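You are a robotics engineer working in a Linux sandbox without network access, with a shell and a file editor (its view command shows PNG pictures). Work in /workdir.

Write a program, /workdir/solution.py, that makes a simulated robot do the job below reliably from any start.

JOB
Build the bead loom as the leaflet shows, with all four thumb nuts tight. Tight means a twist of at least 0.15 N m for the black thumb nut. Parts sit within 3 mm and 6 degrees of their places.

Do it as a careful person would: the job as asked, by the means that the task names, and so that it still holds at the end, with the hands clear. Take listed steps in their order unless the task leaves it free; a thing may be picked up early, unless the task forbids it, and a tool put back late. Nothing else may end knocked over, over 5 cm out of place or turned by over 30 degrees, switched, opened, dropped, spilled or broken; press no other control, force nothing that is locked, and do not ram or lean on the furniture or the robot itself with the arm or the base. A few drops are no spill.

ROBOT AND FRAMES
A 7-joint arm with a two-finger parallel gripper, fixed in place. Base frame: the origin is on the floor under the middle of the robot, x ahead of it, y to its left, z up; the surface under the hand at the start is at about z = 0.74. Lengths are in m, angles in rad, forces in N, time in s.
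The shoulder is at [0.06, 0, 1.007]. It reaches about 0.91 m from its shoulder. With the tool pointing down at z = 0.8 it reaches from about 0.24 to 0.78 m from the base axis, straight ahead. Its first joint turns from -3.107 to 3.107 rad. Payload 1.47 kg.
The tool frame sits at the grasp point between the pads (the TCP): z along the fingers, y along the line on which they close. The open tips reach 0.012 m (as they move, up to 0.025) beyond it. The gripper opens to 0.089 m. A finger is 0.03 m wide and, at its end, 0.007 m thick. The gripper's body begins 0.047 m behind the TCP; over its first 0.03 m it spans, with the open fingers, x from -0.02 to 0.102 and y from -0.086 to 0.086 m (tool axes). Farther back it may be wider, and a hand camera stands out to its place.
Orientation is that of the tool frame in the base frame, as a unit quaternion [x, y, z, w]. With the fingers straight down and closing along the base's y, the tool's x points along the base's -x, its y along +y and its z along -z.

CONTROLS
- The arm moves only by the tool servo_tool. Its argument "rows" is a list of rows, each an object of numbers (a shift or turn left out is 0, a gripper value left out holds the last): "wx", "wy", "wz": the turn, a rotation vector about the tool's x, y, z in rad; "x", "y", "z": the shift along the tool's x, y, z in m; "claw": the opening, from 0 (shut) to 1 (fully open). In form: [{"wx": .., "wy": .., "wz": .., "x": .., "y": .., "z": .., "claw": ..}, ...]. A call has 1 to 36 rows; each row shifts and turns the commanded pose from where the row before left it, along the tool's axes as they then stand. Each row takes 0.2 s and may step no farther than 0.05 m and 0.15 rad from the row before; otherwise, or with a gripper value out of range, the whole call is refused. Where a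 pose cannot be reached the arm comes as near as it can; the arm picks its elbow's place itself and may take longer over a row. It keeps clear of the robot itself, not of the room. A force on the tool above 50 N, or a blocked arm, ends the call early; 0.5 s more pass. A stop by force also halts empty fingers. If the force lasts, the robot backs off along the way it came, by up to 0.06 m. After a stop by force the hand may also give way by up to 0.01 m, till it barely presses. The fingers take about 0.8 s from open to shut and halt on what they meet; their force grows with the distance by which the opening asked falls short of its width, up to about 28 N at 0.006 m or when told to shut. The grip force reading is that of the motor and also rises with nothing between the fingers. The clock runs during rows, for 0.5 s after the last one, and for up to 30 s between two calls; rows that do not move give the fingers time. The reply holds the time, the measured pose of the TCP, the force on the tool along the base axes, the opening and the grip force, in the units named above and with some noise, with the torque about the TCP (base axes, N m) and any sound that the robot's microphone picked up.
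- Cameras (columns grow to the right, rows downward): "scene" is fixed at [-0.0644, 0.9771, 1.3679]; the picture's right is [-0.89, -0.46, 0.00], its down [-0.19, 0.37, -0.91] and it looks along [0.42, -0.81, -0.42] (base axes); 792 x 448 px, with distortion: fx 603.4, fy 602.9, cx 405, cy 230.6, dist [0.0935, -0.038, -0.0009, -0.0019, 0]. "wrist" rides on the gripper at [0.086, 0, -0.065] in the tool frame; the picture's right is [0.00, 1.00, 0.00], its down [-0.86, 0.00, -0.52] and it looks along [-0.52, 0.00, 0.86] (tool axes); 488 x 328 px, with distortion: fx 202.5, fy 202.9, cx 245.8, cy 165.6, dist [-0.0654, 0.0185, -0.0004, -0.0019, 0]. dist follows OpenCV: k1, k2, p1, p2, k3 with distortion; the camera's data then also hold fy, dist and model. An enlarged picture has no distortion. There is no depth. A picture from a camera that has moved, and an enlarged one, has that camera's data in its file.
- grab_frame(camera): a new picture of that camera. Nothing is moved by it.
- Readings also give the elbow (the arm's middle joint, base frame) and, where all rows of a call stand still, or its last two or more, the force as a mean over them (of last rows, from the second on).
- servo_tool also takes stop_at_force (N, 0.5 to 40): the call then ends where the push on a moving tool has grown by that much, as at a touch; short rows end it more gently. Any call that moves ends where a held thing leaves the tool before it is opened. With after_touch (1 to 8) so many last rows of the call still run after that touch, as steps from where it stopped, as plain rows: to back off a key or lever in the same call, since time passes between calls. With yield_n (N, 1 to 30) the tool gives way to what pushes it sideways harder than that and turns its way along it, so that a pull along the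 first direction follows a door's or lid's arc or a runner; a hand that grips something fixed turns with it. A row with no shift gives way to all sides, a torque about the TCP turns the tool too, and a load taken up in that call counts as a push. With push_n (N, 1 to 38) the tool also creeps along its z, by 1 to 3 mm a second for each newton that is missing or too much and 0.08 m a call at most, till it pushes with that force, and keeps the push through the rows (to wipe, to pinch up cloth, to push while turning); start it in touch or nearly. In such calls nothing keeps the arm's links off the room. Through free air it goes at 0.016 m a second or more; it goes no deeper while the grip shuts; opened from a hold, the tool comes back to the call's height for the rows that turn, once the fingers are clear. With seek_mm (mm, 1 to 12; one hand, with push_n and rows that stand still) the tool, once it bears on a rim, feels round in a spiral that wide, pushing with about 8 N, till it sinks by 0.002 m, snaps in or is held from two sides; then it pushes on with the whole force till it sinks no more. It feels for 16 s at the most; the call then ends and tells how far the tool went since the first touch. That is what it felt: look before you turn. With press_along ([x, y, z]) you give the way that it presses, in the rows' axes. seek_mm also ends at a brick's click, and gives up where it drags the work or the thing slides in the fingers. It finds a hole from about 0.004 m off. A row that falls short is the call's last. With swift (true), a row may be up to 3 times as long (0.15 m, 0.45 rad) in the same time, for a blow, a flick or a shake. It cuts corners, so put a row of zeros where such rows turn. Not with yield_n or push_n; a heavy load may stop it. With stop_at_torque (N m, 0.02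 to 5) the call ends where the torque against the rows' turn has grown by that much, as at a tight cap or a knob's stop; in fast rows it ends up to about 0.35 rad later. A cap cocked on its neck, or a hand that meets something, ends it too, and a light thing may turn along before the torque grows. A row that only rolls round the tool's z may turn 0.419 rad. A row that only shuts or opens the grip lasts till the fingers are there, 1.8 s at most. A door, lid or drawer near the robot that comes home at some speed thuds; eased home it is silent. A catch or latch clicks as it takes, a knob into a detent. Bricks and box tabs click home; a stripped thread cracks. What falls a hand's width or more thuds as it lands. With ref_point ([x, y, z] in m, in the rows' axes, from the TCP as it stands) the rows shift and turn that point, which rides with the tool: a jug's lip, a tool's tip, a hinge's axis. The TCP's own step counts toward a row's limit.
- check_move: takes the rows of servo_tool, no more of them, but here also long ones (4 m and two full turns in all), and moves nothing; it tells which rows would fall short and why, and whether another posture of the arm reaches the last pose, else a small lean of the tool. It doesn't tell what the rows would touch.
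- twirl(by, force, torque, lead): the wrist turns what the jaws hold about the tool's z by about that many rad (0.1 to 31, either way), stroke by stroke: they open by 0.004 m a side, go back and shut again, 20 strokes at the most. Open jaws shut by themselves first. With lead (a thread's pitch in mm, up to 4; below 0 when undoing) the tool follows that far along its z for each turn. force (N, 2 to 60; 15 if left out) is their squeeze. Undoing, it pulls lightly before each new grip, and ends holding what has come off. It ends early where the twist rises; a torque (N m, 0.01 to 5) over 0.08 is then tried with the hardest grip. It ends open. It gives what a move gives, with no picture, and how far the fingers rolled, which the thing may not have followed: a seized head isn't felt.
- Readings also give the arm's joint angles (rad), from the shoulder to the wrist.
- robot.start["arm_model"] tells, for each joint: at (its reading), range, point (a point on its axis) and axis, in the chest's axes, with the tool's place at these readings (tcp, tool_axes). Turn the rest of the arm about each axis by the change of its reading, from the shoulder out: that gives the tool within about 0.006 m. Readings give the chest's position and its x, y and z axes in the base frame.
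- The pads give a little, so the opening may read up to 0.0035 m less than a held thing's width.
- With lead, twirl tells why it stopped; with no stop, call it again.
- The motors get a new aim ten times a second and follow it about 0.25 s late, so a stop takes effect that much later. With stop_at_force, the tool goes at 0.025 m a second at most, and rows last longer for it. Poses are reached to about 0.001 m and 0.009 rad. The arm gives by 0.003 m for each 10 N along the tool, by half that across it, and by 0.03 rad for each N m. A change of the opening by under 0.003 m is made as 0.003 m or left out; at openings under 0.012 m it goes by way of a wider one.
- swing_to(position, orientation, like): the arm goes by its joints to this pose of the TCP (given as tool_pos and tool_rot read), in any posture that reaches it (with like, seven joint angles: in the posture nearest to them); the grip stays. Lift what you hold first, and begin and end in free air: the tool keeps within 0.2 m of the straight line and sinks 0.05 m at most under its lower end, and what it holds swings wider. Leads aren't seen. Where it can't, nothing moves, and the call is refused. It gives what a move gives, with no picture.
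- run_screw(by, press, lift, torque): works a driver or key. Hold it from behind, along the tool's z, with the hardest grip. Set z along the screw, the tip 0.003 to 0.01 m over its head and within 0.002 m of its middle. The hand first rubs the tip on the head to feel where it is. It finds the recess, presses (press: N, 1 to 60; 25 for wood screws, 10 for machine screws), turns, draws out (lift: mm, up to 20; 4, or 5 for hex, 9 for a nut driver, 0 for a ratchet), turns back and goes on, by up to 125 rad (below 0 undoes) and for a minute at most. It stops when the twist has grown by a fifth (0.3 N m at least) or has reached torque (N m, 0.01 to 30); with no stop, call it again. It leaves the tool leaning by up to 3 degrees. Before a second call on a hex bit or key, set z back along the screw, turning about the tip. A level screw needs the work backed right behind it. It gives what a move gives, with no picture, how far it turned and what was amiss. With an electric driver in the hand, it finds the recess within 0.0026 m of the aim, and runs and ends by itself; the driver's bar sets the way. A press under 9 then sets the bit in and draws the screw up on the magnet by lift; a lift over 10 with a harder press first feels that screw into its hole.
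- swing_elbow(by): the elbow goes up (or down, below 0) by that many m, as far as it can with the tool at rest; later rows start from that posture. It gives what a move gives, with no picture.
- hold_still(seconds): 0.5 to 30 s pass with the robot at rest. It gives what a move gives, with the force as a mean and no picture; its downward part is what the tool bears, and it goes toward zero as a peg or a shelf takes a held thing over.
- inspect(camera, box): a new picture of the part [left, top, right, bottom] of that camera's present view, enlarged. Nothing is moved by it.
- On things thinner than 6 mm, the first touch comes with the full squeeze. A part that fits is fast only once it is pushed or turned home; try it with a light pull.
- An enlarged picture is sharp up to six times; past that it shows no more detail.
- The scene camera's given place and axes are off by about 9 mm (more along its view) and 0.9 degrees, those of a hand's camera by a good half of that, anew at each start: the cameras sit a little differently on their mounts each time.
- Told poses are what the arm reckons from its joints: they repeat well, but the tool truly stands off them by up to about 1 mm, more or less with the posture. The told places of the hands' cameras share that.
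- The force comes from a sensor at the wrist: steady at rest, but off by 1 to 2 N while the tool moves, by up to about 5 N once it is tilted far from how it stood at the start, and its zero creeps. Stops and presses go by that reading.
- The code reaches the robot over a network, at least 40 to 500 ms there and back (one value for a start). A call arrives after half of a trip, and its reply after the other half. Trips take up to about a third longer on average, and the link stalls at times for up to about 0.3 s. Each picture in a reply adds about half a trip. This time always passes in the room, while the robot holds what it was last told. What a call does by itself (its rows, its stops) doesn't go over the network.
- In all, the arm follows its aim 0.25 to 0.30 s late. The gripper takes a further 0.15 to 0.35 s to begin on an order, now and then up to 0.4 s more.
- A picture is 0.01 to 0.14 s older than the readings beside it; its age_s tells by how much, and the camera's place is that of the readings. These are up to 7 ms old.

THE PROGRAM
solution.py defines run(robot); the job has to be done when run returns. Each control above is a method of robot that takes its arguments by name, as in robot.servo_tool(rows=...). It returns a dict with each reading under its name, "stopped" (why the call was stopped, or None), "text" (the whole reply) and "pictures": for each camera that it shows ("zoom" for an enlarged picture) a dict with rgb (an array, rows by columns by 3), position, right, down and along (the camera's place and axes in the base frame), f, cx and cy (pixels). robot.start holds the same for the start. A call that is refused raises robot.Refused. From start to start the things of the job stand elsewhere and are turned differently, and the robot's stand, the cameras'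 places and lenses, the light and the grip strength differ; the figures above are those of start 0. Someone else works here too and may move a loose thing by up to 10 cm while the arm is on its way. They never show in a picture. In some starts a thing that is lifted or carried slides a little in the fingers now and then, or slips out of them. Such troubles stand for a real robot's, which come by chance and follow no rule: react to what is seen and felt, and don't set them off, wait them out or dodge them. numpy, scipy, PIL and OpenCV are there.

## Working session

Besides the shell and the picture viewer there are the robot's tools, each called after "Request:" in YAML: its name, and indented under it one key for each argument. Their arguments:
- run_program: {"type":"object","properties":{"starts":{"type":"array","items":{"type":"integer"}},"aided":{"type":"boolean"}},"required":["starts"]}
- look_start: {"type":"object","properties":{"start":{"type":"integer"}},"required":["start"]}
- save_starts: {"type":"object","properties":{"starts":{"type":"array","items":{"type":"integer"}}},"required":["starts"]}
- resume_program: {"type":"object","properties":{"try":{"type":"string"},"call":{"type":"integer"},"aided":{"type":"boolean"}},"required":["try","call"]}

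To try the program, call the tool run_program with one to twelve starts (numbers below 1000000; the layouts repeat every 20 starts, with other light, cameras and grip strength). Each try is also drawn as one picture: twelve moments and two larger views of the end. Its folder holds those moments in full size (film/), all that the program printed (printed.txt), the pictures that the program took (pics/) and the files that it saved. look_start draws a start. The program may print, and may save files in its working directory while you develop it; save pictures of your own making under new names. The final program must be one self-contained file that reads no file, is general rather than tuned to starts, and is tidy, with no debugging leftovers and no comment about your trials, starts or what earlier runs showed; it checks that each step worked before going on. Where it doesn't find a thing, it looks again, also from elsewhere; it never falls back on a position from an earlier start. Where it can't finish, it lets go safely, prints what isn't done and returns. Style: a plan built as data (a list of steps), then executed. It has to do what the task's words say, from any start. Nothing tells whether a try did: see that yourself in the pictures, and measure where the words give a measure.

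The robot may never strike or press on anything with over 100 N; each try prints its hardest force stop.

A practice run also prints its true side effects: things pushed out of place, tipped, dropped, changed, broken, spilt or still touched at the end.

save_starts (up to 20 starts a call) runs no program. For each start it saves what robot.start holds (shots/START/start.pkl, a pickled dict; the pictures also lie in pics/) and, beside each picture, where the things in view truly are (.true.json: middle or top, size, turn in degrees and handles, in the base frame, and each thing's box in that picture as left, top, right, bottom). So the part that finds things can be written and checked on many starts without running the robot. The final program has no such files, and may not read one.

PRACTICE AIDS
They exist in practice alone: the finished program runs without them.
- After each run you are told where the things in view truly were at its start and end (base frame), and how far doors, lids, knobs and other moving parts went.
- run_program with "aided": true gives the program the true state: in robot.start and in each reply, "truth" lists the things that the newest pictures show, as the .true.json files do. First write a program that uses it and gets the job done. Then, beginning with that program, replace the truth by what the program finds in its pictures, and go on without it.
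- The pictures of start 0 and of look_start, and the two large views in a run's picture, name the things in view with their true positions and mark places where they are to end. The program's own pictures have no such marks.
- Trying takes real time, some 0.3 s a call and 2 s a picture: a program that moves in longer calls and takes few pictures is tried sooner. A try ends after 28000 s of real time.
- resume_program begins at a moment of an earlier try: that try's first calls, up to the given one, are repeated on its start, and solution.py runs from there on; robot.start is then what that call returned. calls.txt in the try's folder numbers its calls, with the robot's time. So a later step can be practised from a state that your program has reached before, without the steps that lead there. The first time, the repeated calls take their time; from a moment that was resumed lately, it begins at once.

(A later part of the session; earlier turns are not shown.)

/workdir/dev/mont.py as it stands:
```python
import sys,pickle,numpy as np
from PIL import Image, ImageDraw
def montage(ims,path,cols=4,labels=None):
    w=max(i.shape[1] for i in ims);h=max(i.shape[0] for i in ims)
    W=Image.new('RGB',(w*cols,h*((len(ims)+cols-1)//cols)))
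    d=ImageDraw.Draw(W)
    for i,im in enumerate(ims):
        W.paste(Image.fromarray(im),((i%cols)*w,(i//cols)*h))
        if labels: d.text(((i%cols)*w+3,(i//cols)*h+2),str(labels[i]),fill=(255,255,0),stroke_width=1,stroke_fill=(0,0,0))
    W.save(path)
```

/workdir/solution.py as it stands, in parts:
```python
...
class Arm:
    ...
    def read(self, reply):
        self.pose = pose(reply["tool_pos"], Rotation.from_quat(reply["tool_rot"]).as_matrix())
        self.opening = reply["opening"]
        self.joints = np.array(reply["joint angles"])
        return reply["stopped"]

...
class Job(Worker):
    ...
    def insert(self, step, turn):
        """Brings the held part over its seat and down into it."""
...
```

View /workdir/pics/af.png

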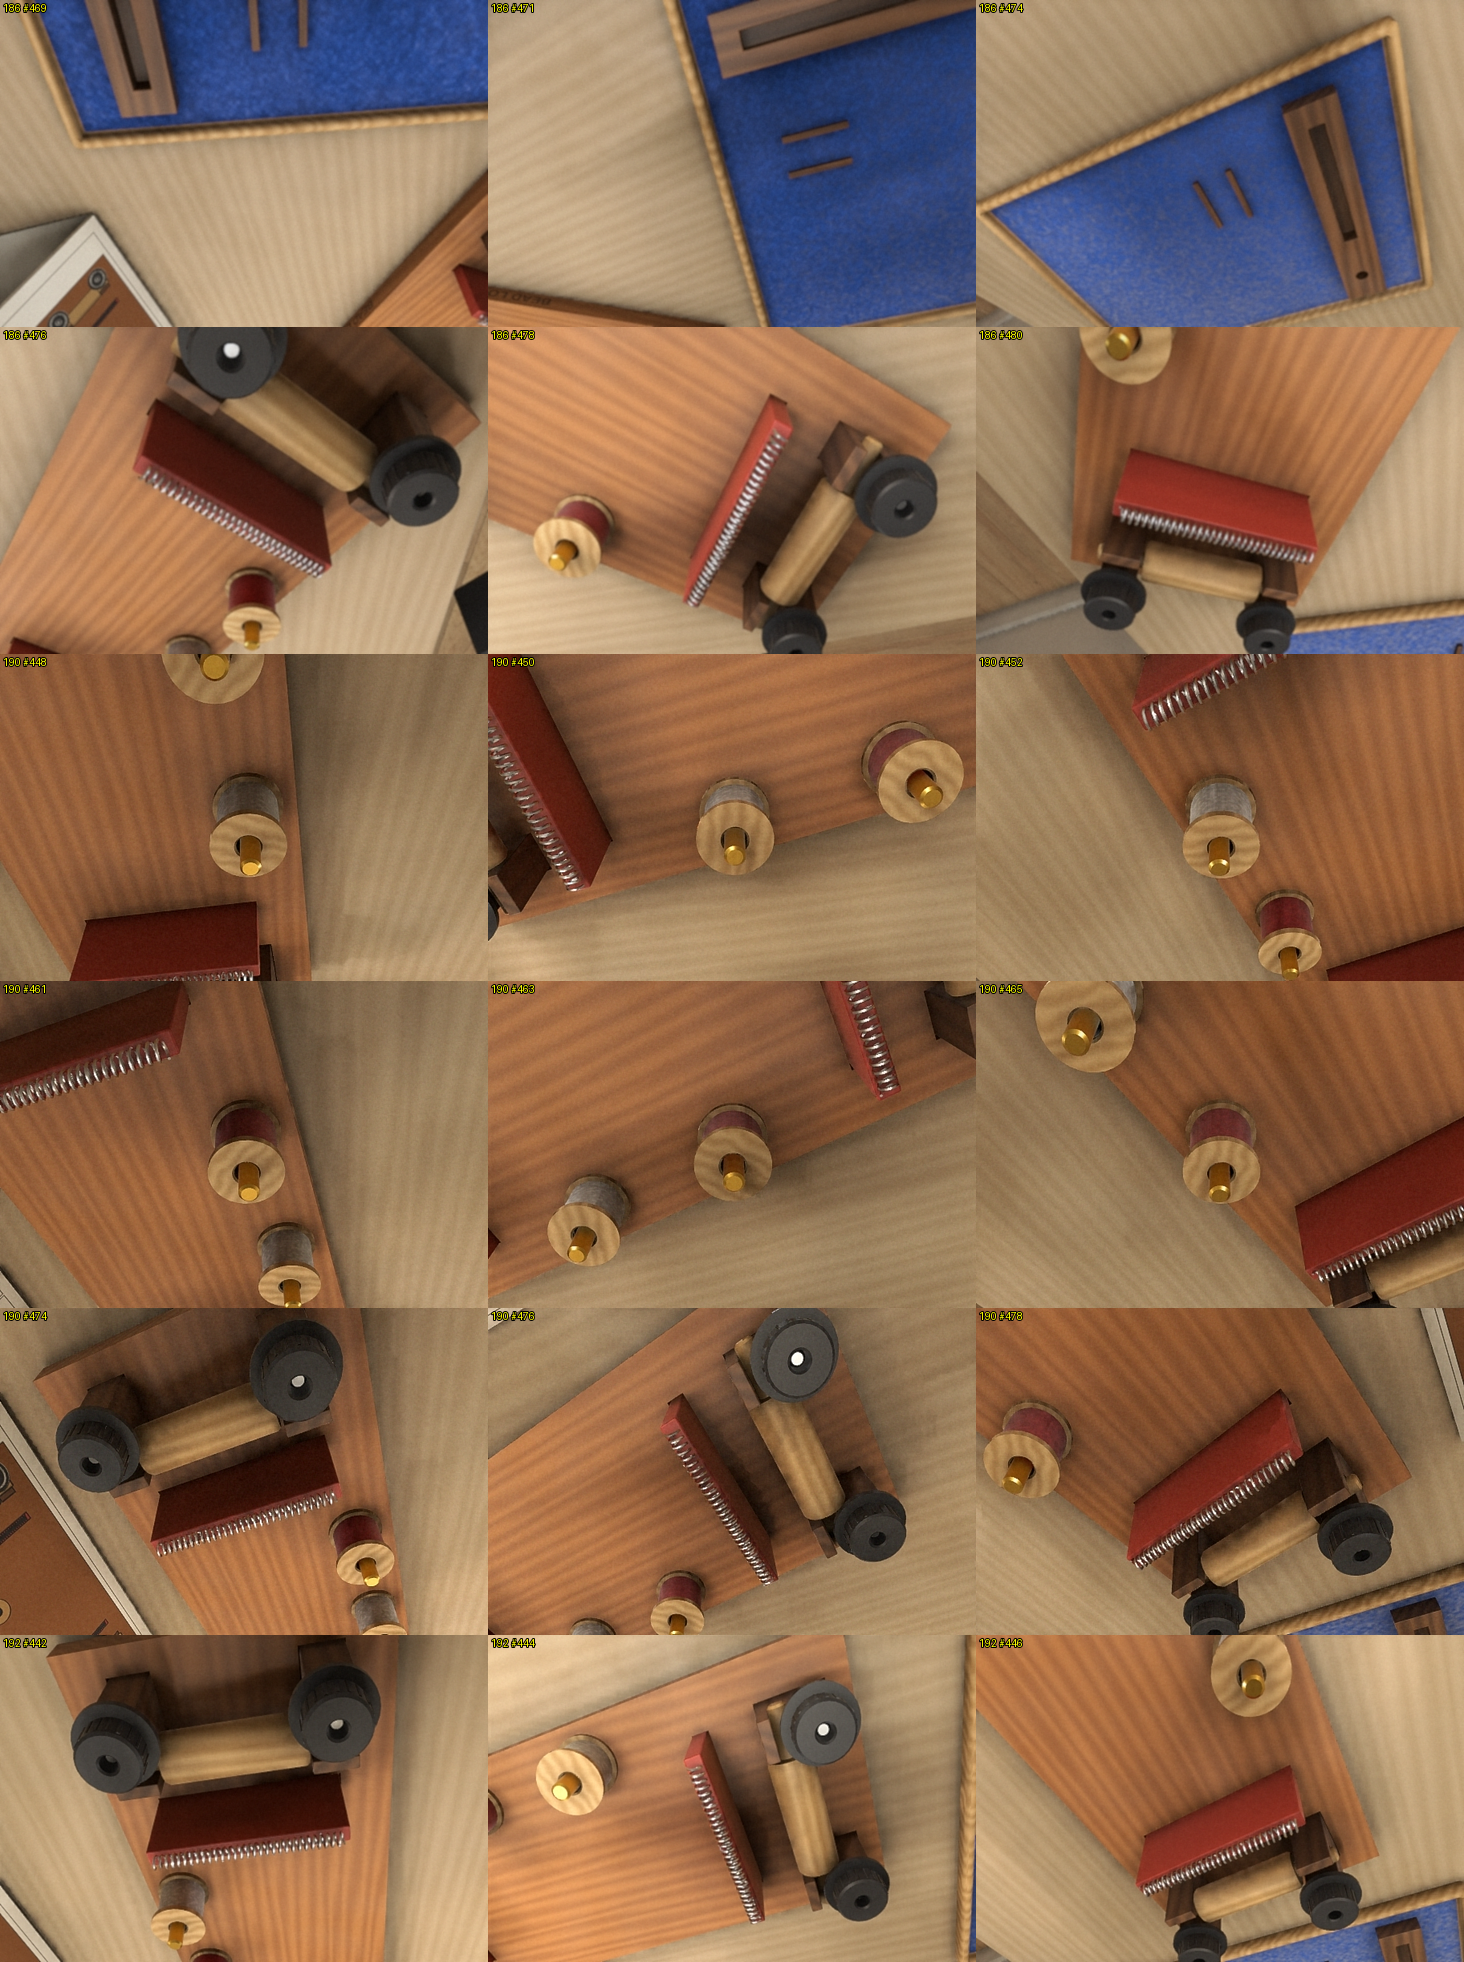

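```bash
cd /workdir && python - <<'E'
import sys,glob,cv2
sys.path.insert(0,'/workdir/dev')
from mont import montage
ims=[];L=[]
for st,a,b in (('185',349,376),('188',193,212)):
    for f in sorted(glob.glob(f'/workdir/runs/026_start{st}/pics/*_zoom.png')):
        n=int(f.split('/')[-1][:3])
        if a<n<=b:
            ims.append(cv2.imread(f)[...,::-1].copy());L.append(f'{st} #{n}')
montage(ims,'/workdir/pics/cb.png',4,labels=L)
E
python -c "import ast;ast.parse(open('/workdir/solution.py').read());print('ok')"; grep -n "open(\|pickle\|truth\|imwrite\|print(" solution.py; md5sum solution.py runs/026_start185/solution.py
```

```text
ok
1212:    def reopen(self, step):
2013:                self.scene.reopen(step)
2043:        print("Stopped:", reason)
2047:    print("Not done: " + ", ".join(left) if left else "The loom is built.")
af2c0331b2ce26b85bc9d9c0eaa1bcbe  solution.py
af2c0331b2ce26b85bc9d9c0eaa1bcbe  runs/026_start185/solution.py
```

View /workdir/pics/cb.png

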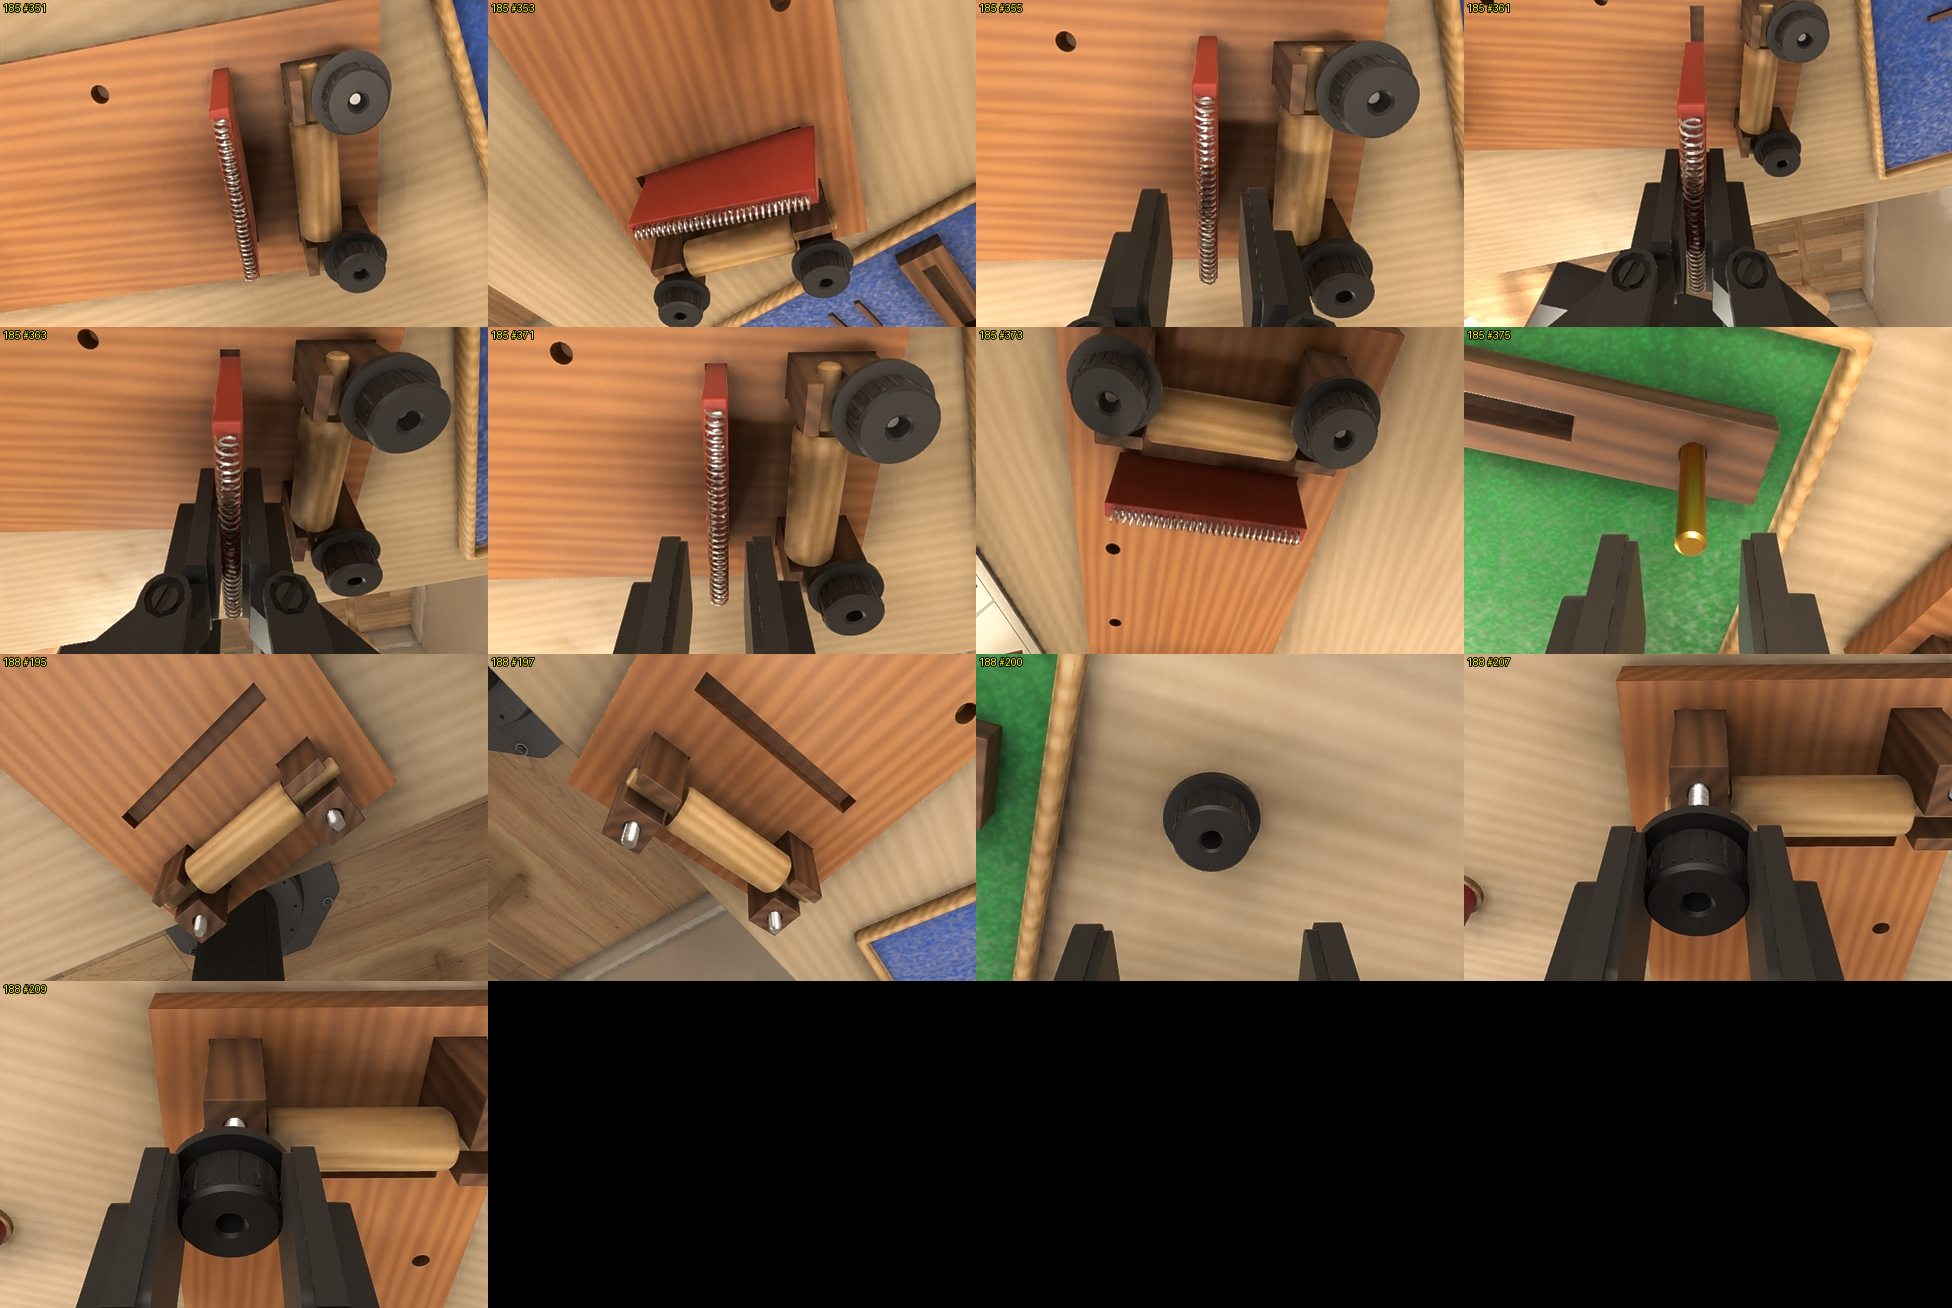

